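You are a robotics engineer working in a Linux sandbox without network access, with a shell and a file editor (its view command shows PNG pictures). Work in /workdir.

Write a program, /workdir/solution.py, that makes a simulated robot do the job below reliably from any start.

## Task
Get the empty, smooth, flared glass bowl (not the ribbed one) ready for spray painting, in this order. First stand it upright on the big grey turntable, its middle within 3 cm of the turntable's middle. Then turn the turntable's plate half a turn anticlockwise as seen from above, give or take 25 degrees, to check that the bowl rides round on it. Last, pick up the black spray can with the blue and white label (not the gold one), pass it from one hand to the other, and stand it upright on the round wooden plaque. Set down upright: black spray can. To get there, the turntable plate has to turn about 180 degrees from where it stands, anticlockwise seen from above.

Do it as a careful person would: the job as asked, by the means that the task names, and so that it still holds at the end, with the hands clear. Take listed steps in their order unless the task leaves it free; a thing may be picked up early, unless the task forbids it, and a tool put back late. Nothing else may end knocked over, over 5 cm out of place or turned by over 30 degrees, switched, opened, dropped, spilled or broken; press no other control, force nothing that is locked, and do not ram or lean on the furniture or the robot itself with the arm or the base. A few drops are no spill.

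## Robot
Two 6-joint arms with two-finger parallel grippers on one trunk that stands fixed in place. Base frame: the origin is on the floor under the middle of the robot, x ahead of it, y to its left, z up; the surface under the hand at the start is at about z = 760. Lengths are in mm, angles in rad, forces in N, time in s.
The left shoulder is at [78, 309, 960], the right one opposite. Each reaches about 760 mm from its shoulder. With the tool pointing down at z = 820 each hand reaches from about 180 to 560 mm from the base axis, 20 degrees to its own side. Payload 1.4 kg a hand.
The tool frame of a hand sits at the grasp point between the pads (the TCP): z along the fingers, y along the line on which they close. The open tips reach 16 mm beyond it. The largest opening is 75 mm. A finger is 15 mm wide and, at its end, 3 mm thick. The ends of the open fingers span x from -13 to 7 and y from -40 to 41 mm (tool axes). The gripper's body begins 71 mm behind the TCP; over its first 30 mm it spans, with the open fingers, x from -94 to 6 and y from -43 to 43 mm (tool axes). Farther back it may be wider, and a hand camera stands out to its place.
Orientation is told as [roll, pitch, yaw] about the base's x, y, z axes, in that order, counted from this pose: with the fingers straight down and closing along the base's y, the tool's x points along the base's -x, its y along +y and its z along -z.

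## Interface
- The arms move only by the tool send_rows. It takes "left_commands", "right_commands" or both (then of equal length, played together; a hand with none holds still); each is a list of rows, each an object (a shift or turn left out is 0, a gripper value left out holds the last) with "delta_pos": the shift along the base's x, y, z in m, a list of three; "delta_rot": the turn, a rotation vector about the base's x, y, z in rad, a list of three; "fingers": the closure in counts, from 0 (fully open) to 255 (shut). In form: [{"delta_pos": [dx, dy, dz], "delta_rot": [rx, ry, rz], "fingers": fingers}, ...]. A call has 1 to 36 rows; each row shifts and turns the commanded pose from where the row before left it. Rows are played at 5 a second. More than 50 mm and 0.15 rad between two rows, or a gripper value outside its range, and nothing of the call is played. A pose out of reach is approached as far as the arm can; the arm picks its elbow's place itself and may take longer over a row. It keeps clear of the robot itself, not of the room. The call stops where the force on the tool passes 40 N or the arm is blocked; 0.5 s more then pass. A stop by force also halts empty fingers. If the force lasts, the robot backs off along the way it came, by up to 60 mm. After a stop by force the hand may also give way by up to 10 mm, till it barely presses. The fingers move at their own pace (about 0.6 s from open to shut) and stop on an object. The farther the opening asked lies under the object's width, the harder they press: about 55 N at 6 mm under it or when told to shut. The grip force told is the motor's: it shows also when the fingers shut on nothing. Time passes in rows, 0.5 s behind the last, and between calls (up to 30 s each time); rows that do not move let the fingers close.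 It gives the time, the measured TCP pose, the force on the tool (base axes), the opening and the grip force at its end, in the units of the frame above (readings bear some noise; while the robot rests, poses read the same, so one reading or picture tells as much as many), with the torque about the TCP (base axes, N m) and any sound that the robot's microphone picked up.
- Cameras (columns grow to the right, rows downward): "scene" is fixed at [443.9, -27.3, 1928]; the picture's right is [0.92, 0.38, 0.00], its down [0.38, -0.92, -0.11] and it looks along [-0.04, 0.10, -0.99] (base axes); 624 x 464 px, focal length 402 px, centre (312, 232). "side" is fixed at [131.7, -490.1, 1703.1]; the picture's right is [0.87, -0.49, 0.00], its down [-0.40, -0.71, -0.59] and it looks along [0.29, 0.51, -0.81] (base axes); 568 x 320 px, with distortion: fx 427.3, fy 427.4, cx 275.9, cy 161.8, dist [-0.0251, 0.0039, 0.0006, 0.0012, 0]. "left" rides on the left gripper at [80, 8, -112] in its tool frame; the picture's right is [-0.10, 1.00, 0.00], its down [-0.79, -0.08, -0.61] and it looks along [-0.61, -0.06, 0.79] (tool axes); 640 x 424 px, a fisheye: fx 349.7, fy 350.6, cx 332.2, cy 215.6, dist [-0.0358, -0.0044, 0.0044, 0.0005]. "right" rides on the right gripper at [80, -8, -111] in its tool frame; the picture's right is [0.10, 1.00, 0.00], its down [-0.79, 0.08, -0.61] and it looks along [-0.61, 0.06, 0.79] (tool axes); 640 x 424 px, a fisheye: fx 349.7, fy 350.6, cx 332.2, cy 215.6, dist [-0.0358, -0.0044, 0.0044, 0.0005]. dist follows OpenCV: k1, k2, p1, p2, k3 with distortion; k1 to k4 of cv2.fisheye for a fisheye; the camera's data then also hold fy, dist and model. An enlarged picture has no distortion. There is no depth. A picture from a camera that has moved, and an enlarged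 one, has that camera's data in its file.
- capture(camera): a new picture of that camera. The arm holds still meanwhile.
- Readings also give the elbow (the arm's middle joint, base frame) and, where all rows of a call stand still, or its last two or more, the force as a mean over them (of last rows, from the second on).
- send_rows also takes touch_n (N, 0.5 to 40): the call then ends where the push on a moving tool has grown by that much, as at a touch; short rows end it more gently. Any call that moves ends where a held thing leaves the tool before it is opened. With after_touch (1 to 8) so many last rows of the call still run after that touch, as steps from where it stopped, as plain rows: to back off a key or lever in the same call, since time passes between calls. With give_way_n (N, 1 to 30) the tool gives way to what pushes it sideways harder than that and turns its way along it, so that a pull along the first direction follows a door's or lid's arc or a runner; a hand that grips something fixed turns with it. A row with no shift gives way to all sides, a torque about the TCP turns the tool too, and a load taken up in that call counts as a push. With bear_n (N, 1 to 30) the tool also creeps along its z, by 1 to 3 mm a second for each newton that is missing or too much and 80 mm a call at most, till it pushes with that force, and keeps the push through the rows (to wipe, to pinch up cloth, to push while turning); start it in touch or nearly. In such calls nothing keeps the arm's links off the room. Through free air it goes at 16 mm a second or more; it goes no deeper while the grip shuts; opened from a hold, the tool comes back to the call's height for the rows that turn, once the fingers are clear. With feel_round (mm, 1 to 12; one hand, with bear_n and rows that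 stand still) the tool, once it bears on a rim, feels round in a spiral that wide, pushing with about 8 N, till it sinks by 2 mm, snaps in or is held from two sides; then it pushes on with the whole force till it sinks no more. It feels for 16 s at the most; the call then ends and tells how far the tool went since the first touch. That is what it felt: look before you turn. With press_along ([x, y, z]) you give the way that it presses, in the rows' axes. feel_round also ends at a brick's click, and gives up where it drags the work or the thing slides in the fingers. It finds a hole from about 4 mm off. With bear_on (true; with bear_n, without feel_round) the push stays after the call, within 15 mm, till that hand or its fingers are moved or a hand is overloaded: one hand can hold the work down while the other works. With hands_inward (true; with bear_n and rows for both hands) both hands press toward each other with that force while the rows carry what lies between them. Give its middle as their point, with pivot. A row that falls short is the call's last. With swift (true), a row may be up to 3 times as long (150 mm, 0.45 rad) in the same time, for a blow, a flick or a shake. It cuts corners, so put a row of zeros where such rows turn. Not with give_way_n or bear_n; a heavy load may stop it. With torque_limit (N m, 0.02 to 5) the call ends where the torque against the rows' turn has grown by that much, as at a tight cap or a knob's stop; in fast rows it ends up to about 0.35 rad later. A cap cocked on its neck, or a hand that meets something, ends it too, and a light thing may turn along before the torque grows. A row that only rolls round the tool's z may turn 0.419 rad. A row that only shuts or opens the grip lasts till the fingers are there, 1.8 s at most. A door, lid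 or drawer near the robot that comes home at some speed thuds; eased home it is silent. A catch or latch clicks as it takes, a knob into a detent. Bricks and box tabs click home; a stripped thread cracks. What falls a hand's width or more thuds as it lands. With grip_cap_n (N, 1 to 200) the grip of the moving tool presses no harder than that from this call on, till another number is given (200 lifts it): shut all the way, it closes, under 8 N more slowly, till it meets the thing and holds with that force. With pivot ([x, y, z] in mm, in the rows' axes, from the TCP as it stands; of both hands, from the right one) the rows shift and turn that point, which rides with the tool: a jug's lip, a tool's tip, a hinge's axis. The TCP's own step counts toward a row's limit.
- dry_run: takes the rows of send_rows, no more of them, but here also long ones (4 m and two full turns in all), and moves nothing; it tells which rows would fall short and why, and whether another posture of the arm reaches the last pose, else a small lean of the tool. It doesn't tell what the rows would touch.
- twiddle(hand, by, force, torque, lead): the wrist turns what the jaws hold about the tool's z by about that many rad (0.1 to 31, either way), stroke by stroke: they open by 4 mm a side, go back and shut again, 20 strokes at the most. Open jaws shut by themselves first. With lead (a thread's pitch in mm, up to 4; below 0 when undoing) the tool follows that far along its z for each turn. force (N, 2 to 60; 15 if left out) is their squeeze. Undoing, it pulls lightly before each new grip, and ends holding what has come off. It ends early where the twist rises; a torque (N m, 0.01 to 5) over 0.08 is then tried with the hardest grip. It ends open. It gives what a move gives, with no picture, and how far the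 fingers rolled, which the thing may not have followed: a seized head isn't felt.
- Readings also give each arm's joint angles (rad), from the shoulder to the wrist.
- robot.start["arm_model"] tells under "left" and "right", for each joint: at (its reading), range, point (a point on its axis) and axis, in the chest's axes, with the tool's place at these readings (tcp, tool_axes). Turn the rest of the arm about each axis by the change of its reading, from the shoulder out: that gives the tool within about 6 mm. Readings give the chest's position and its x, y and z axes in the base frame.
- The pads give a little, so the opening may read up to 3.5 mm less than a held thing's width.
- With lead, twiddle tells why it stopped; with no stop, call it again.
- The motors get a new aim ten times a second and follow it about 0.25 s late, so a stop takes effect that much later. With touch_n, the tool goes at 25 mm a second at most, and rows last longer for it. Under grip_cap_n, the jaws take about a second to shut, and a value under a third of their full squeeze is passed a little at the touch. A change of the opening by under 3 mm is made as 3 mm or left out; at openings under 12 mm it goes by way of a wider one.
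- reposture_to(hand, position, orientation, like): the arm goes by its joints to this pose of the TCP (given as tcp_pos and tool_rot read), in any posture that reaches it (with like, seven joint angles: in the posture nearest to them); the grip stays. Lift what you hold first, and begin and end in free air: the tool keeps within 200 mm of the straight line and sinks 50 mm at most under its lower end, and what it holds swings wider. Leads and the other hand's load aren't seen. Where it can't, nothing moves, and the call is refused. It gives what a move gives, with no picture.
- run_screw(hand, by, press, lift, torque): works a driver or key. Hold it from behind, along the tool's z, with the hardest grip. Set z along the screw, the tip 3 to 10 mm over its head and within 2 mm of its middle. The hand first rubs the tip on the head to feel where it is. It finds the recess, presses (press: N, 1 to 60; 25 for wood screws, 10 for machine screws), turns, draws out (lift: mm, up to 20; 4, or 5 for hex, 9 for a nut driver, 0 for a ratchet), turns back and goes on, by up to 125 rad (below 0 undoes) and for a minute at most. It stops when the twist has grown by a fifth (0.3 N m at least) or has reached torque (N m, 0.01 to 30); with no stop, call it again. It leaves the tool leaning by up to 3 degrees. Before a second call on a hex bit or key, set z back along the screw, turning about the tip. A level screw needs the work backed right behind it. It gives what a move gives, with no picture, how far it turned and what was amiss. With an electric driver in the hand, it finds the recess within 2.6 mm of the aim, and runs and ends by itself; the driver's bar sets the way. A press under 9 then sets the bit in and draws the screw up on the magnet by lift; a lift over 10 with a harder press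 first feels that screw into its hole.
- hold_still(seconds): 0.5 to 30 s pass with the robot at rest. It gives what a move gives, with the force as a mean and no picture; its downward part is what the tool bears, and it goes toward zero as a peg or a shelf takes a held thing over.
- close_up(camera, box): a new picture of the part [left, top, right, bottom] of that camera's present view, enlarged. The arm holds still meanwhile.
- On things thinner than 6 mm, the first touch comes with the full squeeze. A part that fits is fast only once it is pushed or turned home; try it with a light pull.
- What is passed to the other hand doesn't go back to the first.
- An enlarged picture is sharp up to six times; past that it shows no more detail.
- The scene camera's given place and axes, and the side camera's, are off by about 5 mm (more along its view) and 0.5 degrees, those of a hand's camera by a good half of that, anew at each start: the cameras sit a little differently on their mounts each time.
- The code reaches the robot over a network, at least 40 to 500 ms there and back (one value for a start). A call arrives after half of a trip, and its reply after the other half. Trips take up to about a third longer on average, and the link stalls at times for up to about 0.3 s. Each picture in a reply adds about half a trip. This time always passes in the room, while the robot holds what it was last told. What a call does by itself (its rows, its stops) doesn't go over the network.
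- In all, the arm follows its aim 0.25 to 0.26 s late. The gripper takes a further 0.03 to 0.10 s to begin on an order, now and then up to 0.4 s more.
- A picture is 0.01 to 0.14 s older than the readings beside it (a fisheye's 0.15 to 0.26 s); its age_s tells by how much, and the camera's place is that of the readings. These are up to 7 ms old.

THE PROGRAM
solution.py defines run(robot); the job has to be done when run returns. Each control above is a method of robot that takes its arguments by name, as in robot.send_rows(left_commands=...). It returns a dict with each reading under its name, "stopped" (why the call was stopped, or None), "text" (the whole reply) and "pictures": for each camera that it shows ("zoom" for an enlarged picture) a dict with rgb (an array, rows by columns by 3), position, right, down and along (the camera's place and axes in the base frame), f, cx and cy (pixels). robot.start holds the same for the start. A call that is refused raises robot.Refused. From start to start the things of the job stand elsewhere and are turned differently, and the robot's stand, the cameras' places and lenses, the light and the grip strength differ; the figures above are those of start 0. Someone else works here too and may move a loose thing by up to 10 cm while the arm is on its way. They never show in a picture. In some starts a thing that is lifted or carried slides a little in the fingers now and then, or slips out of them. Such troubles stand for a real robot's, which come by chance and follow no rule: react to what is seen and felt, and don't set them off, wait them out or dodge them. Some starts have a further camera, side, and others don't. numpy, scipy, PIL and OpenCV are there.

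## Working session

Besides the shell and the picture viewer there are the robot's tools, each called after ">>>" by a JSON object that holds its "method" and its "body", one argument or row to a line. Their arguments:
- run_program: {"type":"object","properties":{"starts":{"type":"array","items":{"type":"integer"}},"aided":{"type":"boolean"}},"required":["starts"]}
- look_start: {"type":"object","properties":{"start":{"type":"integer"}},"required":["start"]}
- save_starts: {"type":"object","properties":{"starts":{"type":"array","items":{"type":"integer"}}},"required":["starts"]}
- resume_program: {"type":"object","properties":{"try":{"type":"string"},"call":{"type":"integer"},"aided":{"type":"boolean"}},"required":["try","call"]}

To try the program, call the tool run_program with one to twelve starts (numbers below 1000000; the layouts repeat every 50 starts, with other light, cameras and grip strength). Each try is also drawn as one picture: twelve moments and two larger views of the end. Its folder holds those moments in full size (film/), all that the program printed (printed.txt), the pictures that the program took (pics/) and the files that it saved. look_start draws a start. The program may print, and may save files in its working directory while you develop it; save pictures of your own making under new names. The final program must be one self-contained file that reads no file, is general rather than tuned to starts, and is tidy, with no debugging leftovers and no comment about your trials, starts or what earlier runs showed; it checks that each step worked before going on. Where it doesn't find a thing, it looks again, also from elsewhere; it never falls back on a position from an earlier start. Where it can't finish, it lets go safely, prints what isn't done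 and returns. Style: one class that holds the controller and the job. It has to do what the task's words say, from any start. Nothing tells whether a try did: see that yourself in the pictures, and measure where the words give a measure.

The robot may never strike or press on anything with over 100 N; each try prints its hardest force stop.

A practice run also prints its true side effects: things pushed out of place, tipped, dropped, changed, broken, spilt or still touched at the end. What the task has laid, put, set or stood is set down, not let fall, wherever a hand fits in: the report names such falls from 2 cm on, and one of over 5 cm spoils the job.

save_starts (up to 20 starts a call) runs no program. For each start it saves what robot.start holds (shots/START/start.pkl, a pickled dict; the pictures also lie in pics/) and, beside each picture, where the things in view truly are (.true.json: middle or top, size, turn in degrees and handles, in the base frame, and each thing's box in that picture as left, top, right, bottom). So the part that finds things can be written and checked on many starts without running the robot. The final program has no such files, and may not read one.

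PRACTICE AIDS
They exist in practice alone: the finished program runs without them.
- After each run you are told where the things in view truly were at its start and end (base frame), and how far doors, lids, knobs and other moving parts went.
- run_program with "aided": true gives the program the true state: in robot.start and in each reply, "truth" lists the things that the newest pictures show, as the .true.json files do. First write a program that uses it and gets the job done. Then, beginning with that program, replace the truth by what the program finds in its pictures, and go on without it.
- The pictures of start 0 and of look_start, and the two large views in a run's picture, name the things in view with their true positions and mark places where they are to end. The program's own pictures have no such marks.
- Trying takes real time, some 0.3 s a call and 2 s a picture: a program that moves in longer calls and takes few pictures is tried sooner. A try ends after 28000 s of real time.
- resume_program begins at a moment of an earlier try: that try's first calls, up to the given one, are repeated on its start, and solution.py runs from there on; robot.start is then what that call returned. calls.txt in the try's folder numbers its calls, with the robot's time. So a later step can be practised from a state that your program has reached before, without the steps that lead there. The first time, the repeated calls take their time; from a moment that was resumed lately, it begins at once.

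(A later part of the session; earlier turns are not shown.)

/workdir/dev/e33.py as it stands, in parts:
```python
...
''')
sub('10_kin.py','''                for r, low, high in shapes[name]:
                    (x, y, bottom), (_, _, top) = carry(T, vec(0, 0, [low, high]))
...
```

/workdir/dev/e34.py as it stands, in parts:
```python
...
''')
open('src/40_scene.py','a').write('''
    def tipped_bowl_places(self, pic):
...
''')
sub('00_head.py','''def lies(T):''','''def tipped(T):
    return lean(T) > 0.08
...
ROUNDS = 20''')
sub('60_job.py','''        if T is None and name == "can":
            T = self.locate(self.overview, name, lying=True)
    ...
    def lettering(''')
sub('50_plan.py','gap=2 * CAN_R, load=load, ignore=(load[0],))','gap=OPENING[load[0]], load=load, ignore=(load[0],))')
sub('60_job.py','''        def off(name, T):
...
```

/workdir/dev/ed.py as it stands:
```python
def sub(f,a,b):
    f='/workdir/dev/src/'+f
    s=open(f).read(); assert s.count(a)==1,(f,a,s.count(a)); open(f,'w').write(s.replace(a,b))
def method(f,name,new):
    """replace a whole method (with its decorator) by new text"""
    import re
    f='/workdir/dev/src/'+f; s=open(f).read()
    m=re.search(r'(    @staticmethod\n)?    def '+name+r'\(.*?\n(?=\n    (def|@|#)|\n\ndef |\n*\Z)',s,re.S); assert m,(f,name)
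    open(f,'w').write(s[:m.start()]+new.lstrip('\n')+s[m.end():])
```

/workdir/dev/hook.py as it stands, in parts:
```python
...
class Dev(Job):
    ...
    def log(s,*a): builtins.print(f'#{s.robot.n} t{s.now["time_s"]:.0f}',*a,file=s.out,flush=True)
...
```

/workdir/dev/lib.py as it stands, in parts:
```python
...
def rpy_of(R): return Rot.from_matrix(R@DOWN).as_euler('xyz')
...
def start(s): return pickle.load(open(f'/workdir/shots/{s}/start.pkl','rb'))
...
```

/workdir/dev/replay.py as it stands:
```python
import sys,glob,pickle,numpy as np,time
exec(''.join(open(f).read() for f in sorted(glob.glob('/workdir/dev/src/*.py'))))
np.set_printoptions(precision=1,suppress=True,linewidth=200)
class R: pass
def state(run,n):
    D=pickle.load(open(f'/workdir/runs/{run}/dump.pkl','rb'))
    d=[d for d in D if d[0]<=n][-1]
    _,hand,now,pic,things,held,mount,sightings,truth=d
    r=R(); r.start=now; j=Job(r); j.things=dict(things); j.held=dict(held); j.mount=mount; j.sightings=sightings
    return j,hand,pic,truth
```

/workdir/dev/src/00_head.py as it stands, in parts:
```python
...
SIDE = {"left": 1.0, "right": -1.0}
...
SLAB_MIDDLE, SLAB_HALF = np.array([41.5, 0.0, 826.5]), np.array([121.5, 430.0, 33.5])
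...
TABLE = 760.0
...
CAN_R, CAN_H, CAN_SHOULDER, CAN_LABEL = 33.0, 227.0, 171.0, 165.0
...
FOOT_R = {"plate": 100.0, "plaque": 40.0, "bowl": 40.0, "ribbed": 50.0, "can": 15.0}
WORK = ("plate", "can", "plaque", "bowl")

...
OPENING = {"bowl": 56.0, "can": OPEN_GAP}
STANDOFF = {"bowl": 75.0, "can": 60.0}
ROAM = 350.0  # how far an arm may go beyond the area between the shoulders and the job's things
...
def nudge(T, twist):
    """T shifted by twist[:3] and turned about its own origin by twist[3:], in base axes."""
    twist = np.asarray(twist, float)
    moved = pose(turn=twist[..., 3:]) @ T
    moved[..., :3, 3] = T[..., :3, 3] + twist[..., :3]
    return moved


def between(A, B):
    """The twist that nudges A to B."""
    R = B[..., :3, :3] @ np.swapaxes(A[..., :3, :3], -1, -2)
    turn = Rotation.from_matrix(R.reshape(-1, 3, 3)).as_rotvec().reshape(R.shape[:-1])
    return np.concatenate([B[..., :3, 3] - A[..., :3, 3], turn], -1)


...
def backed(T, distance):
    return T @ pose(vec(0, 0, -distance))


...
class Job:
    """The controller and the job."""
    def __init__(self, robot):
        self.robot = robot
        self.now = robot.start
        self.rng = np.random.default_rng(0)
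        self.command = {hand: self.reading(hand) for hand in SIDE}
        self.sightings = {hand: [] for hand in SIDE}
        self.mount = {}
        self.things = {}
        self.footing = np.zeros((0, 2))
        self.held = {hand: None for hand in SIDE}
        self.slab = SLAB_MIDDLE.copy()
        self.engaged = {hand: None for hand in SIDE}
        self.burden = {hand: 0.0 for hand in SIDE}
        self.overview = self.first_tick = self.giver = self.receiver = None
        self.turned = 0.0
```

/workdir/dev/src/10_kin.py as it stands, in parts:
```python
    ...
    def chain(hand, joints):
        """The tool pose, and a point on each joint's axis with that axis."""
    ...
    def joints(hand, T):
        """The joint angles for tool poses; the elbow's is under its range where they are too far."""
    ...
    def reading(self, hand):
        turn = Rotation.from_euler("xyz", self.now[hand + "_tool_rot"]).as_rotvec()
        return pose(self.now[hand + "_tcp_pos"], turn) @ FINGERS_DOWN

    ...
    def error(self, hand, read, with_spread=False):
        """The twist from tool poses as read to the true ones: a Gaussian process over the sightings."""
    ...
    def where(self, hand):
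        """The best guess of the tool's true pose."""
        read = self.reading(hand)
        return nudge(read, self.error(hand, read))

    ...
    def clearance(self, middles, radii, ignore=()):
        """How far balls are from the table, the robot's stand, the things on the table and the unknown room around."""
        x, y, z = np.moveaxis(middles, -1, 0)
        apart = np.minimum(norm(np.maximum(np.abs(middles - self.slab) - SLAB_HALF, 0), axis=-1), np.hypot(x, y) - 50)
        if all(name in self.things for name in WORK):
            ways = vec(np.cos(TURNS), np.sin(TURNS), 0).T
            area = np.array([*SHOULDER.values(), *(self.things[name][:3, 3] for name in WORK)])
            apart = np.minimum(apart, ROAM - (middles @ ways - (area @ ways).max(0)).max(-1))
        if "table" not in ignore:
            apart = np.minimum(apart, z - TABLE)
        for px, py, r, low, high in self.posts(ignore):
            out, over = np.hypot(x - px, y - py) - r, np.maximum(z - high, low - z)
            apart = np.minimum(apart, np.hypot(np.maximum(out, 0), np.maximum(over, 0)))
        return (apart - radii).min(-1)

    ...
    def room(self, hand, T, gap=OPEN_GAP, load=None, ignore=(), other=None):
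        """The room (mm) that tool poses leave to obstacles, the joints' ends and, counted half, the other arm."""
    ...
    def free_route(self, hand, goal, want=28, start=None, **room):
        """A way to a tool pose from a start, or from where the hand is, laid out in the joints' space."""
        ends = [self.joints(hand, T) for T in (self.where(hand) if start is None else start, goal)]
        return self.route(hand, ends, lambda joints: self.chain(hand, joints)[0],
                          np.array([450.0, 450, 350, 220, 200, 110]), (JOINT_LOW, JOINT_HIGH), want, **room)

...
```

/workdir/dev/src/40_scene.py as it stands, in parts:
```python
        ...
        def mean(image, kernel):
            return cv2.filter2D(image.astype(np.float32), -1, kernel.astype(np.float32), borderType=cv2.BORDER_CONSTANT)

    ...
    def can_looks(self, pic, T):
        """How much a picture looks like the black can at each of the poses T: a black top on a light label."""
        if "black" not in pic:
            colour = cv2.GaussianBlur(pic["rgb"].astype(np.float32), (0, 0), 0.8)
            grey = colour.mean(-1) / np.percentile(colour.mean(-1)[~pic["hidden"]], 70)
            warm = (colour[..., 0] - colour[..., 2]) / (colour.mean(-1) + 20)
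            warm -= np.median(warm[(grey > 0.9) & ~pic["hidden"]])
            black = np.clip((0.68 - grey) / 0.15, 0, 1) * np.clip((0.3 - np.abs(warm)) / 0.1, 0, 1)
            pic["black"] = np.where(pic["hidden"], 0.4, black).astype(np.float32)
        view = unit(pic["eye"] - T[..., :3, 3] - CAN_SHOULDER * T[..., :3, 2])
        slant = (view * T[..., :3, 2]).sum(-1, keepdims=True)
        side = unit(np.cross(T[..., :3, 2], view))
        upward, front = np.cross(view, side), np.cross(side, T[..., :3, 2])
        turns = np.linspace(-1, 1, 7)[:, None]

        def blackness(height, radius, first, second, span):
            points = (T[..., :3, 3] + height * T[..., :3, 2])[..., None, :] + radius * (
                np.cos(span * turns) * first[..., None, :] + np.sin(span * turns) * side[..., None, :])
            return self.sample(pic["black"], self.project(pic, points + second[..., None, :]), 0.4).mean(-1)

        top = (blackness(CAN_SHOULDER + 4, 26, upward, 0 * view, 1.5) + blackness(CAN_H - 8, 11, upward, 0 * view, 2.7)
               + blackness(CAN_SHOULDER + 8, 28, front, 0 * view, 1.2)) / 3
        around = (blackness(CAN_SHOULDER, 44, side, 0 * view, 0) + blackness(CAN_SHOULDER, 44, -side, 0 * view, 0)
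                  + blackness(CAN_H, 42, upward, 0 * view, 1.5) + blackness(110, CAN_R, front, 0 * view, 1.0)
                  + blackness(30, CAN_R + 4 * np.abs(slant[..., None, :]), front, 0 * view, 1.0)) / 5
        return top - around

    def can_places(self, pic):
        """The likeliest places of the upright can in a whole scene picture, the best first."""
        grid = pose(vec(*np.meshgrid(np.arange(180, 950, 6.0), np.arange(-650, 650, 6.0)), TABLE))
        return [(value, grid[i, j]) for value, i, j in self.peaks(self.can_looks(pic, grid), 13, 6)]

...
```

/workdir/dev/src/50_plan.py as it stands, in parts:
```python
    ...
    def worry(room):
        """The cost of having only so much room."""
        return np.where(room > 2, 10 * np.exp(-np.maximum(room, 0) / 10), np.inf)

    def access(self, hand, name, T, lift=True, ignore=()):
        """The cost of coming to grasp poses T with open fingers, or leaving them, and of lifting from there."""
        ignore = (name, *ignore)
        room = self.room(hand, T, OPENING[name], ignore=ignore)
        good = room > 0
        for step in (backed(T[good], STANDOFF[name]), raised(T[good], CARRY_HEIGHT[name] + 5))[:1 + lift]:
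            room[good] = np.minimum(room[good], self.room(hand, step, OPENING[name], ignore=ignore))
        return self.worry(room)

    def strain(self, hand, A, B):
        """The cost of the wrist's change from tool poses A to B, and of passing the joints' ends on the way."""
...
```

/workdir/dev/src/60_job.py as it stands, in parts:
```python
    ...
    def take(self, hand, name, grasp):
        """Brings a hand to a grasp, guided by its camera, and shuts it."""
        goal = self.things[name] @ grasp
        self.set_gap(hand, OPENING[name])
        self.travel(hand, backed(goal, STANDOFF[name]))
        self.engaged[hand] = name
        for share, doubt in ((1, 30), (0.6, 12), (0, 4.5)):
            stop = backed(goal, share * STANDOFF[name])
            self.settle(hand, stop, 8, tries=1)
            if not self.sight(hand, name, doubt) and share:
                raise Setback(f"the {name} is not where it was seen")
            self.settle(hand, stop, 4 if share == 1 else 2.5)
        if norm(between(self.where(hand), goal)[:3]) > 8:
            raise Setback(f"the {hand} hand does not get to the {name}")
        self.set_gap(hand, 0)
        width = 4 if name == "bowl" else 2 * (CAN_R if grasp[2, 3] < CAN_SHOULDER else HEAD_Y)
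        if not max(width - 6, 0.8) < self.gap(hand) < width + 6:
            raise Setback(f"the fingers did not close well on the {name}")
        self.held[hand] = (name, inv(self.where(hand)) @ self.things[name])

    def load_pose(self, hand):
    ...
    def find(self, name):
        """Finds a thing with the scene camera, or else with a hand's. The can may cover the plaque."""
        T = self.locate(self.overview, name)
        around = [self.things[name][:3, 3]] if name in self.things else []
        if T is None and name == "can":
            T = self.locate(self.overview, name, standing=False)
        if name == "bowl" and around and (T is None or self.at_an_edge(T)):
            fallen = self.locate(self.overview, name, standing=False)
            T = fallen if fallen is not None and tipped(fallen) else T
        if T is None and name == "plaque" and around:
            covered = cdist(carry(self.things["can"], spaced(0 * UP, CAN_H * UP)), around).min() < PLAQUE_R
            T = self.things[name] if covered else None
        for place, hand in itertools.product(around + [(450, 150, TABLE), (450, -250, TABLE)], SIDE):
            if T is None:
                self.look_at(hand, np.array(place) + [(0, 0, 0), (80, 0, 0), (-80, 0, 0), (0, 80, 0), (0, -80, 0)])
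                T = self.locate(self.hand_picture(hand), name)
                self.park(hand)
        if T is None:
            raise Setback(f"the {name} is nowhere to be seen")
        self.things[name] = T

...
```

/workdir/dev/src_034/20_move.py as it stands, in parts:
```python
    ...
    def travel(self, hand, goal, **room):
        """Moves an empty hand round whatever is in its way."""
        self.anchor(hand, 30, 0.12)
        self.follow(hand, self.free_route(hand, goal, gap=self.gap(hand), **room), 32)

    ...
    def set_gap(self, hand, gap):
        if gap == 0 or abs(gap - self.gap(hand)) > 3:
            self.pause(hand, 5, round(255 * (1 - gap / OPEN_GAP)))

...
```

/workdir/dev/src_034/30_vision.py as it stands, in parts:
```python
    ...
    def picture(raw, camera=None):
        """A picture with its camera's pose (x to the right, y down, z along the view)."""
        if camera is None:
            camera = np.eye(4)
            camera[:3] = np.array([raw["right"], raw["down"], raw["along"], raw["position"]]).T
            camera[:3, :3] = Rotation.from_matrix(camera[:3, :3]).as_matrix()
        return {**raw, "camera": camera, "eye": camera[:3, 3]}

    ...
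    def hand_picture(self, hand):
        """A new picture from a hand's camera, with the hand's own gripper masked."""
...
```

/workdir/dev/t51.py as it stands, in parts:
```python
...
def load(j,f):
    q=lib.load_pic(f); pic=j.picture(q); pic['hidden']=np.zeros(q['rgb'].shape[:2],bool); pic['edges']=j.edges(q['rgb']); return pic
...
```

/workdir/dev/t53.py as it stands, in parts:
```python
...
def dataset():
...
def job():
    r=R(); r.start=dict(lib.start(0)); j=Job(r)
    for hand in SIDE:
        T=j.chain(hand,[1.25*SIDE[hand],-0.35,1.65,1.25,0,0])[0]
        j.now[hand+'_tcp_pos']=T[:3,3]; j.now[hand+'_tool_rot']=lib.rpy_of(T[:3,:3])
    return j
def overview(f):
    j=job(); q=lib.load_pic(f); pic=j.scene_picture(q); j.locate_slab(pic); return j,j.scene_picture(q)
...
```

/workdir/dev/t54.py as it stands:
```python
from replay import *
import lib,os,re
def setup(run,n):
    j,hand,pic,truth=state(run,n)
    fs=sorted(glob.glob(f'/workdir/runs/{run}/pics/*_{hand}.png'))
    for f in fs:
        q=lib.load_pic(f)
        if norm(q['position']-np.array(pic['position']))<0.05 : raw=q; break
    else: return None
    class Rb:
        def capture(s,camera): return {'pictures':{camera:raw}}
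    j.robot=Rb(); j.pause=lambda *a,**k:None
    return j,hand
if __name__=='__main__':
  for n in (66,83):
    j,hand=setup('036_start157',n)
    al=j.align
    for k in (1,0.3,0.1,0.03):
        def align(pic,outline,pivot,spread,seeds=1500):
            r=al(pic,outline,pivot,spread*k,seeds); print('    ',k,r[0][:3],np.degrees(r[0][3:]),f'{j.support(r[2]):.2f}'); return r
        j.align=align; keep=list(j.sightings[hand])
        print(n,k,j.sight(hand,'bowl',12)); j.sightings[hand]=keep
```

```bash
cd /workdir/dev; cat > e35.py <<'E'
from ed import *
method('30_vision.py','sight','''
    def fit_tool(self, hand, pic, focus, spread, freedom):
        """The tool pose that fits a hand's picture, and most of all the focus, with its covariance and support."""
        carried = [load[0] for load in self.held.values() if load]
        names = [name for name in WORK if name in self.things and (name == focus or name not in carried)]
        outline, T = np.vstack([self.outline(name, self.things[name], pic["eye"]) for name in names]), pic["tool"]
        twist, information, found = self.align(pic, outline, T[:3, 3], 1.5 * freedom * spread)
        T, noise = nudge(T, -twist), inv(information + np.diag([0.02] * 3 + [5.0] * 3) ** 2)
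        if focus:
            pic, slack = self.picture(pic, T @ self.mount[hand]), np.diag([5.0] * 3 + [0.012] * 3) ** 2
            twist, information, found = self.align(pic, self.outline(focus, self.things[focus], pic["eye"]), T[:3, 3],
                                                   freedom * (inv(inv(noise) + inv(spread)) + slack), 300)
            T, noise = nudge(T, -twist), inv(information + inv(noise + slack))
        return T, noise, self.support(found)

    def sight(self, hand, focus=None, at_most=60):
        """Corrects a hand's pose by its camera, by at most so many mm. A fit that strays is redone with less freedom.

        Returns whether the focus, or else everything, was found about where it is thought to be."""
        pic, read = self.hand_picture(hand), self.reading(hand)
        spread = self.error(hand, read, True)[1] + np.diag([3.0] * 3 + [0.008] * 3) ** 2
        for freedom, least in ((1, 0.43 if focus else 0.3), (0.15, 0.5)):
            better, noise, support = self.fit_tool(hand, pic, focus, spread, freedom)
            change = between(pic["tool"], better)
            if support > least and norm(change[:3]) < at_most and change @ np.linalg.solve(spread + noise, change) < 30:
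                noise += np.diag([0.7 if focus else 2.0] * 3 + [0.005] * 3) ** 2
                self.sightings[hand].append((self.joints(hand, read), between(read, better), noise))
                return True
        return False
''')
E
python3 e35.py; cat > t55.py <<'E'
from t54 import *
for run in sorted(glob.glob('/workdir/runs/0[123]*_start*')):
    if not os.path.exists(run+'/log.txt') or not os.path.exists(run+'/dump.pkl') or int(os.path.basename(run)[:3])<18 or '035_' in run: continue
    for l in open(run+'/log.txt'):
        m=re.match(r'#(\d+) t\d+ SIGHT (\w+) (\w+) sup ([\d.]+) REJECTED',l)
        if not m: continue
        r=setup(os.path.basename(run),int(m[1]))
        if r is None: print('no pic'); continue
        j,hand=r; focus=None if m[3]=='None' else m[3]
        pic=j.hand_picture(hand); spread=j.error(hand,j.reading(hand),True)[1]+np.diag([3.0]*3+[0.008]*3)**2
        out=''
        for fr in (1,0.15):
            b,noise,s=j.fit_tool(hand,pic,focus,spread,fr); c=between(pic['tool'],b)
            out+=f' | {s:.2f} {norm(c[:3]):4.1f}mm chi {c@np.linalg.solve(spread+noise,c):3.0f}'
        print(os.path.basename(run),m[1],focus,m[4],out,l.split('|')[-1].strip()[:50] if '|' in l else '',flush=True)
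E
python3 t55.py
```

```text
018_start31 175 plaque 0.00  | 0.00  3.1mm chi   1 | 0.00  1.7mm chi   1 vs true [7.3 2.5 0. ] tilt 0.0/0 z760.0
018_start32 156 plaque 0.29  | 0.13  5.7mm chi   1 | 0.09  5.1mm chi   1 vs true [ 1.  -6.3  0. ] tilt 0.0/0 z760.0
018_start33 147 can 0.43  | 0.47  6.8mm chi   2 | 0.46  6.9mm chi   2 vs true [-3.2 -5.9  3.9] tilt 0.9/6 z793.0 dyaw -1
018_start33 225 plaque 0.29  | 0.37  2.7mm chi   1 | 0.30  1.0mm chi   0 vs true [-6.5 -2.2  0. ] tilt 0.0/0 z760.0
018_start34 171 plaque 0.00  | 0.00  3.5mm chi   1 | 0.00  3.4mm chi   1 vs true [-0.7 -6.4  0. ] tilt 0.0/0 z760.0
018_start36 159 can 0.89  | 0.93  0.4mm chi   1 | 0.94  0.7mm chi   0 vs true [-0.1  8.1  1.7] tilt 0.9/0 z786.0 dyaw -2
018_start36 174 plaque 0.00  | 0.00  3.3mm chi   2 | 0.00  0.8mm chi   1 vs true [-1.8  7.7  0. ] tilt 0.0/0 z760.0
018_start37 175 plaque 0.00  | 0.00  2.4mm chi   0 | 0.00  2.0mm chi   0 vs true [ -5.  -12.7   0. ] tilt 0.0/0 z760.0
018_start50 173 plaque 0.17  | 0.16  5.5mm chi   1 | 0.07  4.2mm chi   1 vs true [-15.3  -9.7   0. ] tilt 0.0/0 z760.0
018_start51 173 plaque 0.00  | 0.00  4.0mm chi   1 | 0.00  4.1mm chi   1 vs true [-0.1 -7.7  0. ] tilt 0.0/0 z760.0
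018_start52 154 plaque 0.00  | 0.00  0.0mm chi   0 | 0.00  0.0mm chi   0 vs true [4.8 7.2 0. ] tilt 0.0/0 z760.0
018_start53 152 plaque 0.29  | 0.26 13.9mm chi  23 | 0.00  5.0mm chi   2 vs true [2.1 2.4 0. ] tilt 0.0/0 z760.0
018_start54 133 can 0.91  | 0.88  2.0mm chi   1 | 0.88  2.1mm chi   0 vs true [ -7.5 -12.1   0.8] tilt 1.0/2 z788.0 dyaw
018_start54 149 plaque 0.00  | 0.00 11.3mm chi   2 | 0.00 10.0mm chi   2 vs true [-12.6 -11.6   0. ] tilt 0.0/0 z760.0
018_start56 223 plaque 0.18  | 0.25  3.7mm chi   4 | 0.17  3.4mm chi   2 vs true [-6.5 -5.1  0. ] tilt 0.0/0 z760.0
019_start36 179 plaque 0.00  | 0.00  1.4mm chi   1 | 0.00  0.6mm chi   0 vs true [-1.8  7.7  0. ] tilt 0.0/0 z760.0
019_start55 202 plaque 0.25  | 0.15  2.2mm chi   0 | 0.15  1.9mm chi   0 vs true [-4.7  4.9  0. ] tilt 0.0/0 z760.0
019_start57 156 plaque 0.27  | 0.22  7.4mm chi   2 | 0.13  1.0mm chi   0 vs true [ 3.3 -0.1  0. ] tilt 0.0/0 z760.0
019_start58 170 plaque 0.00  | 0.00  7.7mm chi   2 | 0.00  2.4mm chi   0 vs true [-3.9 -3.4  0. ] tilt 0.0/0 z760.0
019_start59 174 plaque 0.27  | 0.22  6.6mm chi   4 | 0.16  1.7mm chi   0 vs true [-14.6   0.    0. ] tilt 0.0/0 z760.0
019_start60 180 plaque 0.24  | 0.32  5.2mm chi   3 | 0.33  4.5mm chi   2 vs true [5.  3.1 0. ] tilt 0.0/0 z760.0
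019_start61 179 plaque 0.27  | 0.00  9.5mm chi   3 | 0.11  5.0mm chi   1 vs true [10.1  4.4  0. ] tilt 0.0/0 z760.0
019_start62 129 can 0.47  | 0.58  1.3mm chi   3 | 0.58  1.2mm chi   1 vs true [ 3.8 -3.5 -0.7] tilt 1.0/1 z789.0 dyaw 0
019_start62 145 plaque 0.22  | 0.21  6.8mm chi   1 | 0.22  3.8mm chi   0 vs true [-0.5 -3.2  0. ] tilt 0.0/0 z760.0
019_start63 167 plaque 0.00  | 0.00  0.0mm chi   0 | 0.00  0.0mm chi   0 vs true [-7.4  1.4  0. ] tilt 0.0/0 z760.0
019_start64 173 plaque 0.22  | 0.26  6.2mm chi   4 | 0.17  4.2mm chi   2 vs true [ 1.3 -1.8  0. ] tilt 0.0/0 z760.0
019_start65 145 plaque 0.23  | 0.20  7.4mm chi   1 | 0.25  2.0mm chi   0 vs true [8.9 4.2 0. ] tilt 0.0/0 z760.0
019_start66 222 plaque 0.26  | 0.16  5.3mm chi   1 | 0.10  3.1mm chi   0 vs true [16.3 -2.3  0. ] tilt 0.0/0 z760.0
020_start60 203 plaque 0.11  | 0.16  5.3mm chi   2 | 0.04  4.8mm chi   1 vs true [5.  3.1 0. ] tilt 0.0/0 z760.0
020_start67 185 plaque 0.21  | 0.23  3.3mm chi   1 | 0.23  1.7mm chi   0 vs true [ 1.8  0.9 -0. ] tilt 0.0/0 z760.0
020_start68 183 plaque 0.23  | 0.32 12.3mm chi  16 | 0.03  1.6mm chi   0 vs true [-4.5 -0.8  0. ] tilt 0.0/0 z760.0
020_start69 196 plaque 0.15  | 0.29  9.5mm chi   3 | 0.15  5.1mm chi   1 vs true [11.  -8.8  0. ] tilt 0.0/0 z760.0
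020_start70 191 plaque 0.17  | 0.23  6.9mm chi   2 | 0.09  4.2mm chi   1 vs true [-6.9  5.2 -0. ] tilt 0.0/0 z760.0
020_start71 168 plaque 0.28  | 0.13  4.8mm chi   3 | 0.11  3.4mm chi   1 vs true [4.7 2.  0. ] tilt 0.0/0 z760.0
020_start72 237 plaque 0.00  | 0.00  0.0mm chi   0 | 0.00  0.0mm chi   0 vs true [-15.8  11.8   0. ] tilt 0.0/0 z760.0
020_start73 183 plaque 0.22  | 0.27 10.9mm chi   9 | 0.17  3.9mm chi   1 vs true [-1.4  6.7  0. ] tilt 0.0/0 z760.0
020_start74 190 plaque 0.24  | 0.48  3.2mm chi   0 | 0.44  2.0mm chi   0 vs true [-1.3 -0.5  0. ] tilt 0.0/0 z760.0
020_start75 82 bowl 0.41  | 0.41  1.1mm chi   1 | 0.40  1.8mm chi   0 vs true [1.7 1.9 0. ] tilt 0.0/0 z760.0
020_start75 228 plaque 0.23  | 0.26  5.9mm chi   2 | 0.18  2.1mm chi   0 vs true [ 0. -0.  0.] tilt 0.0/0 z760.0
020_start76 183 plaque 0.21  | 0.30  4.3mm chi   1 | 0.26  3.4mm chi   0 vs true [ 0.2 -7.9  0. ] tilt 0.0/0 z760.0
020_start77 194 plaque 0.10  | 0.00  1.7mm chi   1 | 0.00  2.1mm chi   0 vs true [ 8.1 -8.4  0. ] tilt 0.0/0 z760.0
021_start78 191 plaque 0.24  | 0.16  8.4mm chi   4 | 0.12  3.0mm chi   0 
021_start79 30 bowl 0.72  | 0.72 30.1mm chi  33 | 0.15  6.4mm chi   1 
021_start79 173 plaque 0.00  | 0.00  0.0mm chi   0 | 0.00  0.0mm chi   0 
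021_start80 233 plaque 0.10  | 0.22 11.4mm chi   6 | 0.13  2.0mm chi   0 
021_start81 193 plaque 0.00  | 0.00  6.0mm chi   1 | 0.00  4.2mm chi   0 
021_start82 187 plaque 0.25  | 0.21  3.9mm chi   1 | 0.22  2.4mm chi   1 
021_start83 186 plaque 0.29  | 0.34  6.9mm chi   6 | 0.23  3.4mm chi   1 
021_start84 185 plaque 0.00  | 0.00  7.6mm chi   6 | 0.00  8.4mm chi   5 
021_start85 241 can 0.00  | 0.00  4.2mm chi   1 | 0.92  2.6mm chi   0 
021_start85 267 plaque 0.00  | 0.00  4.9mm chi   1 | 0.00  1.7mm chi   0 
021_start86 185 plaque 0.20  | 0.20  8.4mm chi   8 | 0.10  1.1mm chi   0 
021_start87 188 plaque 0.00  | 0.00  6.1mm chi   3 | 0.00  2.0mm chi   0 
021_start88 139 can 0.00  | 0.00  0.7mm chi   0 | 0.00  0.6mm chi   0 
021_start88 171 can 0.33  | 0.33  7.8mm chi   4 | 0.32  6.8mm chi   3 
021_start89 242 plaque 0.00  | 0.00  0.0mm chi   0 | 0.00  0.0mm chi   0 
023_start112 181 plaque 0.09  | 0.08  2.5mm chi   1 | 0.00  0.9mm chi   0 vs true [10.   4.2 -0. ] tilt 0.0/0 z760.0
023_start117 183 plaque 0.31  | 0.31  6.8mm chi   5 | 0.04  1.1mm chi   0 vs true [4.2 2.5 0. ] tilt 0.0/0 z760.0
023_start136 187 plaque 0.12  | 0.13  6.5mm chi   4 | 0.01  0.4mm chi   0 vs true [ 6.9 -6.6  0. ] tilt 0.0/0 z760.0
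023_start55 222 plaque 0.15  | 0.15  4.2mm chi   1 | 0.14  3.0mm chi   0 vs true [-3.4  4.6  0. ] tilt 0.0/0 z760.0
023_start57 189 plaque 0.18  | 0.18  6.0mm chi   2 | 0.15  3.3mm chi   1 vs true [3.  0.2 0. ] tilt 0.0/0 z760.0
023_start63 184 plaque 0.00  | 0.00  0.0mm chi   0 | 0.00  0.0mm chi   0 vs true [-7.2  1.8  0. ] tilt 0.0/0 z760.0
023_start80 196 plaque 0.12  | 0.12  8.9mm chi   5 | 0.11  6.0mm chi   2 vs true [ -5.  -10.5   0. ] tilt 0.0/0 z760.0
023_start80 243 plaque 0.00  | 0.00  3.4mm chi   0 | 0.00  1.5mm chi   0 vs true [-5.2 -9.8  0. ] tilt 0.0/0 z760.0
023_start88 172 plaque 0.10  | 0.10  5.1mm chi   3 | 0.04  1.6mm chi   0 vs true [ 0.2  4.4 -0. ] tilt 0.0/0 z760.0
023_start89 182 plaque 0.00  | 0.00  0.0mm chi   0 | 0.00  0.0mm chi   0 vs true [ 9.5  6.  -0. ] tilt 0.0/0 z760.0
024_start101 182 plaque 0.00  | 0.00  2.9mm chi   2 | 0.00  3.0mm chi   1 vs true [10.4 -5.2  0. ] tilt 0.0/0 z760.0
025_start100 79 can 1.00  | 1.00  4.9mm chi   3 | 1.00  4.3mm chi   2 vs true [ 3.3  3.7 -0. ] tilt 90.0/90 z746.0 dyaw 
025_start100 185 plaque 0.00  | 0.00  4.4mm chi   0 | 0.00  3.3mm chi   0 vs true [1.3 0.7 0. ] tilt 0.0/0 z760.0
025_start109 175 plaque 0.37  | 0.37  7.1mm chi   6 | 0.21  5.0mm chi   2 vs true [-4.9  3.4  0. ] tilt 0.0/0 z760.0
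025_start110 78 can 0.81  | 0.81 13.3mm chi  16 | 0.80  1.1mm chi   0 vs true [-7.3 -9.4 -0. ] tilt 90.0/90 z746.0 dyaw 
025_start110 130 None 0.00  | 0.00  0.8mm chi   0 | 0.00  0.9mm chi   0 
025_start110 203 plaque 0.30  | 0.30  4.9mm chi   2 | 0.02  2.6mm chi   0 vs true [ -8.  -13.2   0. ] tilt 0.0/0 z760.0
026_start103 249 plaque 0.20  | 0.15  7.1mm chi   5 | 0.10  1.7mm chi   0 vs true [-16.3 -11.8   0. ] tilt 0.0/0 z760.0
026_start107 208 None 0.00  | 0.00  6.3mm chi   1 | 0.00  5.4mm chi   1 
026_start107 278 plaque 0.00  | 0.00  5.4mm chi   2 | 0.00  4.1mm chi   1 vs true [ 0.5 -0.7 -0. ] tilt 0.0/0 z760.0
026_start111 279 plaque 0.00  | 0.00  7.7mm chi   2 | 0.00  3.4mm chi   0 vs true [-10.6  15.2  -0. ] tilt 0.0/0 z760.0
026_start114 208 None 0.00  | 0.00  5.5mm chi   1 | 0.00  1.7mm chi   0 
026_start114 277 plaque 0.00  | 0.00  5.5mm chi   2 | 0.00  3.3mm chi   0 vs true [ 7.4  9.8 -0. ] tilt 0.0/0 z760.0
026_start115 319 plaque 0.06  | 0.00  6.4mm chi   3 | 0.08  2.2mm chi   0 vs true [10.7  8.9 -0. ] tilt 0.0/0 z760.0
027_start102 165 plaque 0.00  | 0.00  0.0mm chi   0 | 0.00  0.0mm chi   0 vs true [-0.9 12.7 -0. ] tilt 0.0/0 z760.0
027_start108 191 plaque 0.00  | 0.00  4.2mm chi   1 | 0.00  0.8mm chi   0 vs true [ 3.1 -8.  -0. ] tilt 0.0/0 z760.0
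027_start116 236 plaque 0.24  | 0.24  4.1mm chi   1 | 0.02  2.4mm chi   0 vs true [3.8 1.5 0. ] tilt 0.0/0 z760.0
027_start118 190 plaque 0.34  | 0.34  8.3mm chi   5 | 0.08  4.4mm chi   1 vs true [ -1.  -14.3   0. ] tilt 0.0/0 z760.0
027_start118 235 plaque 0.00  | 0.00  2.3mm chi   3 | 0.00  1.9mm chi   1 vs true [ -0.8 -13.8   0. ] tilt 0.0/0 z760.0
027_start119 235 plaque 0.00  | 0.00  8.7mm chi   3 | 0.16  3.0mm chi   0 vs true [ 5.8  3.1 -0. ] tilt 0.0/0 z760.0
027_start120 195 plaque 0.35  | 0.35  2.9mm chi   0 | 0.29  2.6mm chi   0 vs true [ 3.5 -8.1  0. ] tilt 0.0/0 z760.0
027_start120 239 plaque 0.21  | 0.21  3.0mm chi   2 | 0.22  3.0mm chi   2 vs true [ 3.5 -8.1  0. ] tilt 0.0/0 z760.0
027_start120 282 plaque 0.39  | 0.39  9.8mm chi  11 | 0.34  3.1mm chi   1 vs true [ 3.3 -8.2  0. ] tilt 0.0/0 z760.0
027_start120 324 plaque 0.40  | 0.40 10.9mm chi  13 | 0.31  2.8mm chi   1 vs true [ 3.  -8.1  0. ] tilt 0.0/0 z760.0
027_start120 367 plaque 0.40  | 0.40 11.0mm chi  13 | 0.27  3.6mm chi   2 vs true [ 3.9 -8.2  0. ] tilt 0.0/0 z760.0
027_start120 411 plaque 0.33  | 0.33  3.6mm chi   1 | 0.23  3.3mm chi   1 vs true [ 3.9 -8.2  0. ] tilt 0.0/0 z760.0
027_start120 454 plaque 0.22  | 0.27  4.1mm chi   1 | 0.29  2.7mm chi   1 vs true [ 3.8 -8.3  0. ] tilt 0.0/0 z760.0
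027_start120 496 plaque 0.37  | 0.37  9.6mm chi  12 | 0.16  5.0mm chi   3 vs true [ 3.5 -8.2  0. ] tilt 0.0/0 z760.0
027_start121 179 plaque 0.10  | 0.10  1.3mm chi   0 | 0.08  0.1mm chi   0 vs true [5.3 5.2 0. ] tilt 0.0/0 z760.0
027_start122 230 plaque 0.00  | 0.00  0.0mm chi   0 | 0.00  0.0mm chi   0 vs true [ 2.2  5.2 -0. ] tilt 0.0/0 z760.0
027_start123 187 plaque 0.34  | 0.34  5.9mm chi   5 | 0.18  2.1mm chi   0 vs true [-1.2 -0.7  0. ] tilt 0.0/0 z760.0
027_start124 189 plaque 0.26  | 0.26  5.5mm chi   2 | 0.25  2.0mm chi   1 vs true [ 13.5 -16.9  -0. ] tilt 0.0/0 z760.0
027_start125 222 plaque 0.20  | 0.20  8.2mm chi   4 | 0.00  3.4mm chi   0 vs true [ 7.6 -0.8  0. ] tilt 0.0/0 z760.0
027_start126 181 plaque 0.26  | 0.27  9.1mm chi   2 | 0.01  1.5mm chi   0 vs true [-2.5 11.3 -0. ] tilt 0.0/0 z760.0
034_start116 249 plaque 0.23  | 0.23  6.6mm chi   2 | 0.33  3.7mm chi   1 vs true [3.8 1.5 0. ] tilt 0.0/0 z760.0
034_start118 190 plaque 0.14  | 0.14  1.8mm chi   1 | 0.21  1.8mm chi   0 vs true [ -1.  -14.3   0. ] tilt 0.0/0 z760.0
034_start118 203 can 0.41  | 0.41  5.1mm chi   4 | 0.39  5.5mm chi   2 vs true [  0.4 -24.1   0.5] tilt 0.0/0 z772.0 dyaw
034_start120 203 plaque 0.33  | 0.33  6.0mm chi   2 | 0.08  1.5mm chi   0 vs true [ 3.5 -8.1  0. ] tilt 0.0/0 z760.0
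034_start122 201 plaque 0.00  | 0.00  0.0mm chi   0 | 0.00  0.0mm chi   0 vs true [ 2.2  5.2 -0. ] tilt 0.0/0 z760.0
034_start127 206 plaque 0.00  | 0.00  0.0mm chi   0 | 0.00  0.0mm chi   0 vs true [0.8 2.3 0. ] tilt 0.0/0 z760.0
034_start127 218 can 0.49  | 0.45 17.8mm chi  20 | 0.29  5.3mm chi   2 vs true [ 4.5 17.4 -0.5] tilt 0.0/0 z772.0 dyaw 1
034_start127 221 can 0.83  | 0.83 17.8mm chi  25 | 0.35  6.9mm chi   3 vs true [ 4.5 17.4 -0.5] tilt 0.0/0 z772.0 dyaw 1
034_start127 253 plaque 0.00  | 0.00  0.0mm chi   0 | 0.00  0.0mm chi   0 vs true [0.7 2.2 0. ] tilt 0.0/0 z760.0
034_start128 198 plaque 0.36  | 0.36  4.3mm chi   2 | 0.12  0.9mm chi   0 vs true [-8.1 -1.1 -0. ] tilt 0.0/0 z760.0
034_start129 197 plaque 0.26  | 0.27 10.0mm chi   4 | 0.14  6.1mm chi   1 vs true [ 1.9 -0.2 -0. ] tilt 0.0/0 z760.0
034_start130 213 can 0.69  | 0.70  6.9mm chi  19 | 0.63  6.1mm chi   6 vs true [13.2  5.1  0.5] tilt 0.0/0 z772.0 dyaw -2
034_start55 354 plaque 0.21  | 0.21 16.1mm chi   9 | 0.11  4.6mm chi   1 vs true [-3.4  4.6  0. ] tilt 0.0/0 z760.0
034_start80 74 bowl 0.33  | 0.33 21.8mm chi  23 | 0.11  2.6mm chi   0 vs true [ 3.2 -8.2 -7. ] tilt 0.0/12 z746.0
034_start80 86 bowl 0.34  | 0.34 20.9mm chi  21 | 0.11  4.2mm chi   1 vs true [ 3.2 -8.2 -7. ] tilt 0.0/12 z746.0
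034_start80 98 bowl 0.35  | 0.34 18.6mm chi  15 | 0.12  2.7mm chi   0 vs true [ 3.2 -8.1 -7. ] tilt 0.0/12 z746.0
034_start80 110 bowl 0.34  | 0.34 17.7mm chi  13 | 0.11  2.9mm chi   0 vs true [ 3.2 -8.2 -7. ] tilt 0.0/12 z746.0
036_start150 111 bowl 0.22  | 0.22 18.7mm chi  42 | 0.07  0.9mm chi   0 vs true [-39.9 -60.8   0. ] tilt 0.0/0 z760.0
036_start157 66 bowl 0.70  | 0.70  2.8mm chi  41 | 0.65  1.1mm chi   0 vs true [15.7 -1.3  0. ] tilt 0.0/0 z760.0
036_start157 83 bowl 0.72  | 0.72  1.2mm chi  40 | 0.64  1.5mm chi   1 vs true [15.6 -1.3  0. ] tilt 0.0/0 z760.0
036_start157 98 bowl 0.70  | 0.70  2.3mm chi  46 | 0.68  0.8mm chi   0 vs true [15.6 -1.3  0. ] tilt 0.0/0 z760.0
036_start157 113 bowl 0.64  | 0.64  5.7mm chi  46 | 0.59  2.0mm chi   1 vs true [15.7 -1.3  0. ] tilt 0.0/0 z760.0
```

```bash
cd /workdir/dev; cat > e36.py <<'E'
from ed import *
sub('40_scene.py','''            black = np.clip((0.68 - grey) / 0.15, 0, 1) * np.clip((0.3 - np.abs(warm)) / 0.1, 0, 1)
            pic["black"] = np.where(pic["hidden"], 0.4, black).astype(np.float32)
''','''            neutral = np.clip((0.3 - np.abs(warm)) / 0.1, 0, 1)
            black = [np.where(pic["hidden"], 0.4, neutral * np.clip((level - grey) / 0.14, 0, 1))
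                     for level in BLACK_LEVELS]
            pic["black"] = np.dstack(black).astype(np.float32)
''')
sub('40_scene.py','''0.4).mean(-1)

        top =''','''0.4).mean(-2)

        top =''')
sub('40_scene.py','        return top - around\n','        return (top - around).max(-1)\n')
sub('00_head.py','''WORK = (''','''BLACK_LEVELS = (0.66, 0.52)  # the brightest black as a share of the table's brightness, in light and in shadow
WORK = (''')
sub('10_kin.py','''            apart = np.minimum(apart, ROAM - (middles @ ways - (area @ ways).max(0)).max(-1))
''','''            apart = np.minimum(apart, ROAM - (middles @ ways - (area @ ways).max(0)).max(-1))
        else:
            behind_table = self.slab[0] + SLAB_HALF[0] - x
            apart = np.minimum(apart, np.hypot(np.maximum(behind_table, 0), np.maximum(z - TABLE - CAN_H, 0)))
''')
sub('10_kin.py','''        """How far balls are from the table, the robot's stand, the things on the table and the unknown room around."""
''','''        """How far balls are from the table, the robot's stand, the things on the table and the unknown room around.

        Till all the job's things are found, something as tall as the can may stand anywhere on the table."""
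''')
sub('60_job.py','''        for place, hand in itertools.product(around + [(450, 150, TABLE), (450, -250, TABLE)], SIDE):
''','''        for place, hand in itertools.product(around + list(itertools.product((480, 280), (150, -250), [TABLE])), SIDE):
''')
sub('50_plan.py','''        return self.worry(room)

    def strain''','''        cost = self.worry(room)
        for failed in self.failed_grasps[hand]:
            cost = cost + 5 * (norm(between(failed, T) / ([30] * 3 + [0.5] * 3), axis=-1) < 1)
        return cost

    def strain''')
sub('50_plan.py','''        """The cost of coming to grasp poses T with open fingers, or leaving them, and of lifting from there."""
''','''        """The cost of coming to grasp poses T, or leaving them, and of lifting from there; more where a try failed."""
''')
sub('00_head.py','''        self.burden = {''','''        self.failed_grasps = {hand: [] for hand in SIDE}
        self.burden = {''')
sub('60_job.py','''        self.set_gap(hand, OPENING[name])
        self.travel(hand, backed(goal, STANDOFF[name]))
''','''        self.failed_grasps[hand].append(goal)
        self.set_gap(hand, OPENING[name])
        self.travel(hand, backed(goal, STANDOFF[name]))
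''')
sub('60_job.py','''        self.held[hand] = (name, inv(self.where(hand)) @ self.things[name])
''','''        self.failed_grasps[hand].pop()
        self.held[hand] = (name, inv(self.where(hand)) @ self.things[name])
''')
E
python3 e36.py; awk 'length>120{print FILENAME": "FNR}' src/*.py
cat > t56.py <<'E'
from t53 import *
D=dataset(); bad=0
for run,f,p in D:
    j,pic=overview(f); P=j.can_places(pic); k=[i for i,(v,T) in enumerate(P) if norm(T[:2,3]-p[:2])<22]
    if not k or k[0]>0 or P[k[0]][0]<0.7: print(run,k,[round(v,2) for v,T in P])
j=job(); j.things={}
for hand in SIDE:
    print(hand,j.room(hand,j.where(hand)))
E
python3 t56.py
```

```text
011_start7 [0] [0.65, 0.57, 0.52, 0.4, 0.35, 0.23]
023_start57 [1] [0.8, 0.67, 0.49, 0.37, 0.37, 0.35]
026_start107 [1] [0.83, 0.65, 0.49, 0.41, 0.39, 0.36]
026_start114 [1] [0.87, 0.86, 0.56, 0.46, 0.33, 0.3]
left 57.19999999999992
right 57.19999999999992
```

```bash
cd /workdir/dev; cat > t57.py <<'E'
from replay import *
import lib,os
for s in sorted(int(d) for d in os.listdir('/workdir/shots')):
    r=R(); r.start=dict(lib.start(s)); j=Job(r); out=[]
    for hand in SIDE:
        goal=j.chain(hand,[1.25*SIDE[hand],-0.35,1.65,1.25,0,0])[0]
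        T=j.where(hand)
        if T[2,3]<TABLE+CAN_H+60: T=j.chain(hand,j.joints(hand,T)-0.35*np.eye(6)[1])[0]
        t=time.time(); way=j.free_route(hand,goal,start=T)
        out.append(None if way is None else (len(way),round(float(j.room(hand,way).min())),round(time.time()-t,1)))
        j.now[hand+'_tcp_pos']=goal[:3,3]; j.now[hand+'_tool_rot']=lib.rpy_of(goal[:3,:3])
    print(s,out,end='; ')
E
python3 t57.py; cat t24.py | head -60
```

```text
0 [(27, 31, 0.0), (58, 29, 0.0)]; 1 [(26, 33, 0.0), (59, 2, 0.1)]; 2 [(57, 29, 0.0), (67, 26, 0.1)]; 3 [(30, 33, 0.0), (46, 32, 0.0)]; 4 [(43, 13, 0.1), (40, 14, 0.1)]; 5 [(61, 22, 0.1), (58, 28, 0.0)]; 6 [(24, 32, 0.0), (65, 2, 0.1)]; 7 [(25, 33, 0.0), (60, 24, 0.1)]; 8 [(26, 33, 0.0), (56, 31, 0.0)]; 9 [(28, 32, 0.0), (50, 28, 0.0)]; 10 [(25, 32, 0.0), (61, 24, 0.1)]; 11 [(25, 31, 0.0), (58, 28, 0.0)]; 12 [(42, 30, 0.0), (38, 31, 0.0)]; 13 [(60, 26, 0.1), (64, 1, 0.1)]; 14 [(28, 30, 0.0), (57, 29, 0.0)]; 15 [(28, 32, 0.0), (56, 1, 0.1)]; 16 [(28, 33, 0.0), (49, 29, 0.0)]; 17 [(72, 13, 0.1), (43, 26, 0.1)]; 18 [(29, 25, 0.1), (56, 30, 0.0)]; 19 [(30, 32, 0.0), (49, 29, 0.0)]; 20 [(27, 33, 0.0), (58, 29, 0.0)]; 21 [(22, 32, 0.0), (65, 28, 0.0)]; 22 [(61, 25, 0.1), (60, 26, 0.1)]; 23 [(26, 33, 0.0), (58, 29, 0.0)]; 24 [(58, 28, 0.0), (65, 28, 0.0)]; 25 [(30, 31, 0.0), (48, 30, 0.0)]; 26 [(25, 34, 0.0), (57, 28, 0.0)]; 27 [(23, 30, 0.0), (66, 2, 0.1)]; 28 [(28, 11, 0.1), (58, 28, 0.0)]; 29 [(25, 34, 0.0), (65, 28, 0.0)]; 30 [(23, 10, 0.1), (60, 25, 0.1)]; 31 [(29, 33, 0.0), (56, 1, 0.1)]; 32 [(28, 29, 0.0), (56, 30, 0.0)]; 33 [(24, 33, 0.0), (66, 27, 0.1)]; 34 [(60, 24, 0.1), (57, 12, 0.1)]; 35 [(25, 34, 0.0), (66, 2, 0.1)]; 36 [(59, 27, 0.1), (58, 27, 0.0)]; 37 [(26, 31, 0.0), (58, 28, 0.0)]; 38 [(25, 33, 0.0), (65, 11, 0.1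)]; 39 [(66, 27, 0.1), (57, 27, 0.1)]; from t17 import *
import copy
def setpose(j,h,P):
    j.now=dict(j.now); j.now[h+'_tcp_pos']=P[:3,3]; j.now[h+'_tool_rot']=Rotation.from_matrix((P@FINGERS_DOWN)[:3,:3]).as_euler('xyz')
rng=np.random.default_rng(1)
for s in map(int,sys.argv[1:]):
    j=setup(s); j.overview=j.picture(j.robot.start['pictures']['scene']); j.overview['rgb']=np.full_like(j.overview['rgb'],200)
    j.footing=np.vstack([carry(T, j.ring(FOOT_R[name], 0, 12)[:, :3])[:, :2] for name, T in j.things.items()])
    t0=time.time(); c,h,g,e=j.plan_move('bowl',j.things['plate'][None]); out=f'{s:2d} bowl {c:.1f} {h} {len(j.free_spots("bowl",30))}'
    j.things['bowl']=j.things['plate'].copy(); t0=time.time()
    try:
        h,a,m,b=j.plan_pass(); out+=f' | n{len(j.free_spots("can",45))} {h} {desc(a)} -> {desc(b)} at {m[:3,3]} {time.time()-t0:.1f}s'
        t=OTHER[h]; ok=0
        for k in range(4):
            seat=inv(b)@pose(rng.normal(size=3)*[3,3,4],rng.normal(size=3)*[0.025,0.025,0.03])
            ok+=j.landing(t,('can',seat),nudge(m,np.r_[rng.normal(size=3)*4,0,0,rng.normal()*0.04])@inv(seat),j.can_spot()) is not None
        out+=f' land {ok}/4'
    except Setback as e: out+=' | '+str(e)
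    print(out,flush=True)
```

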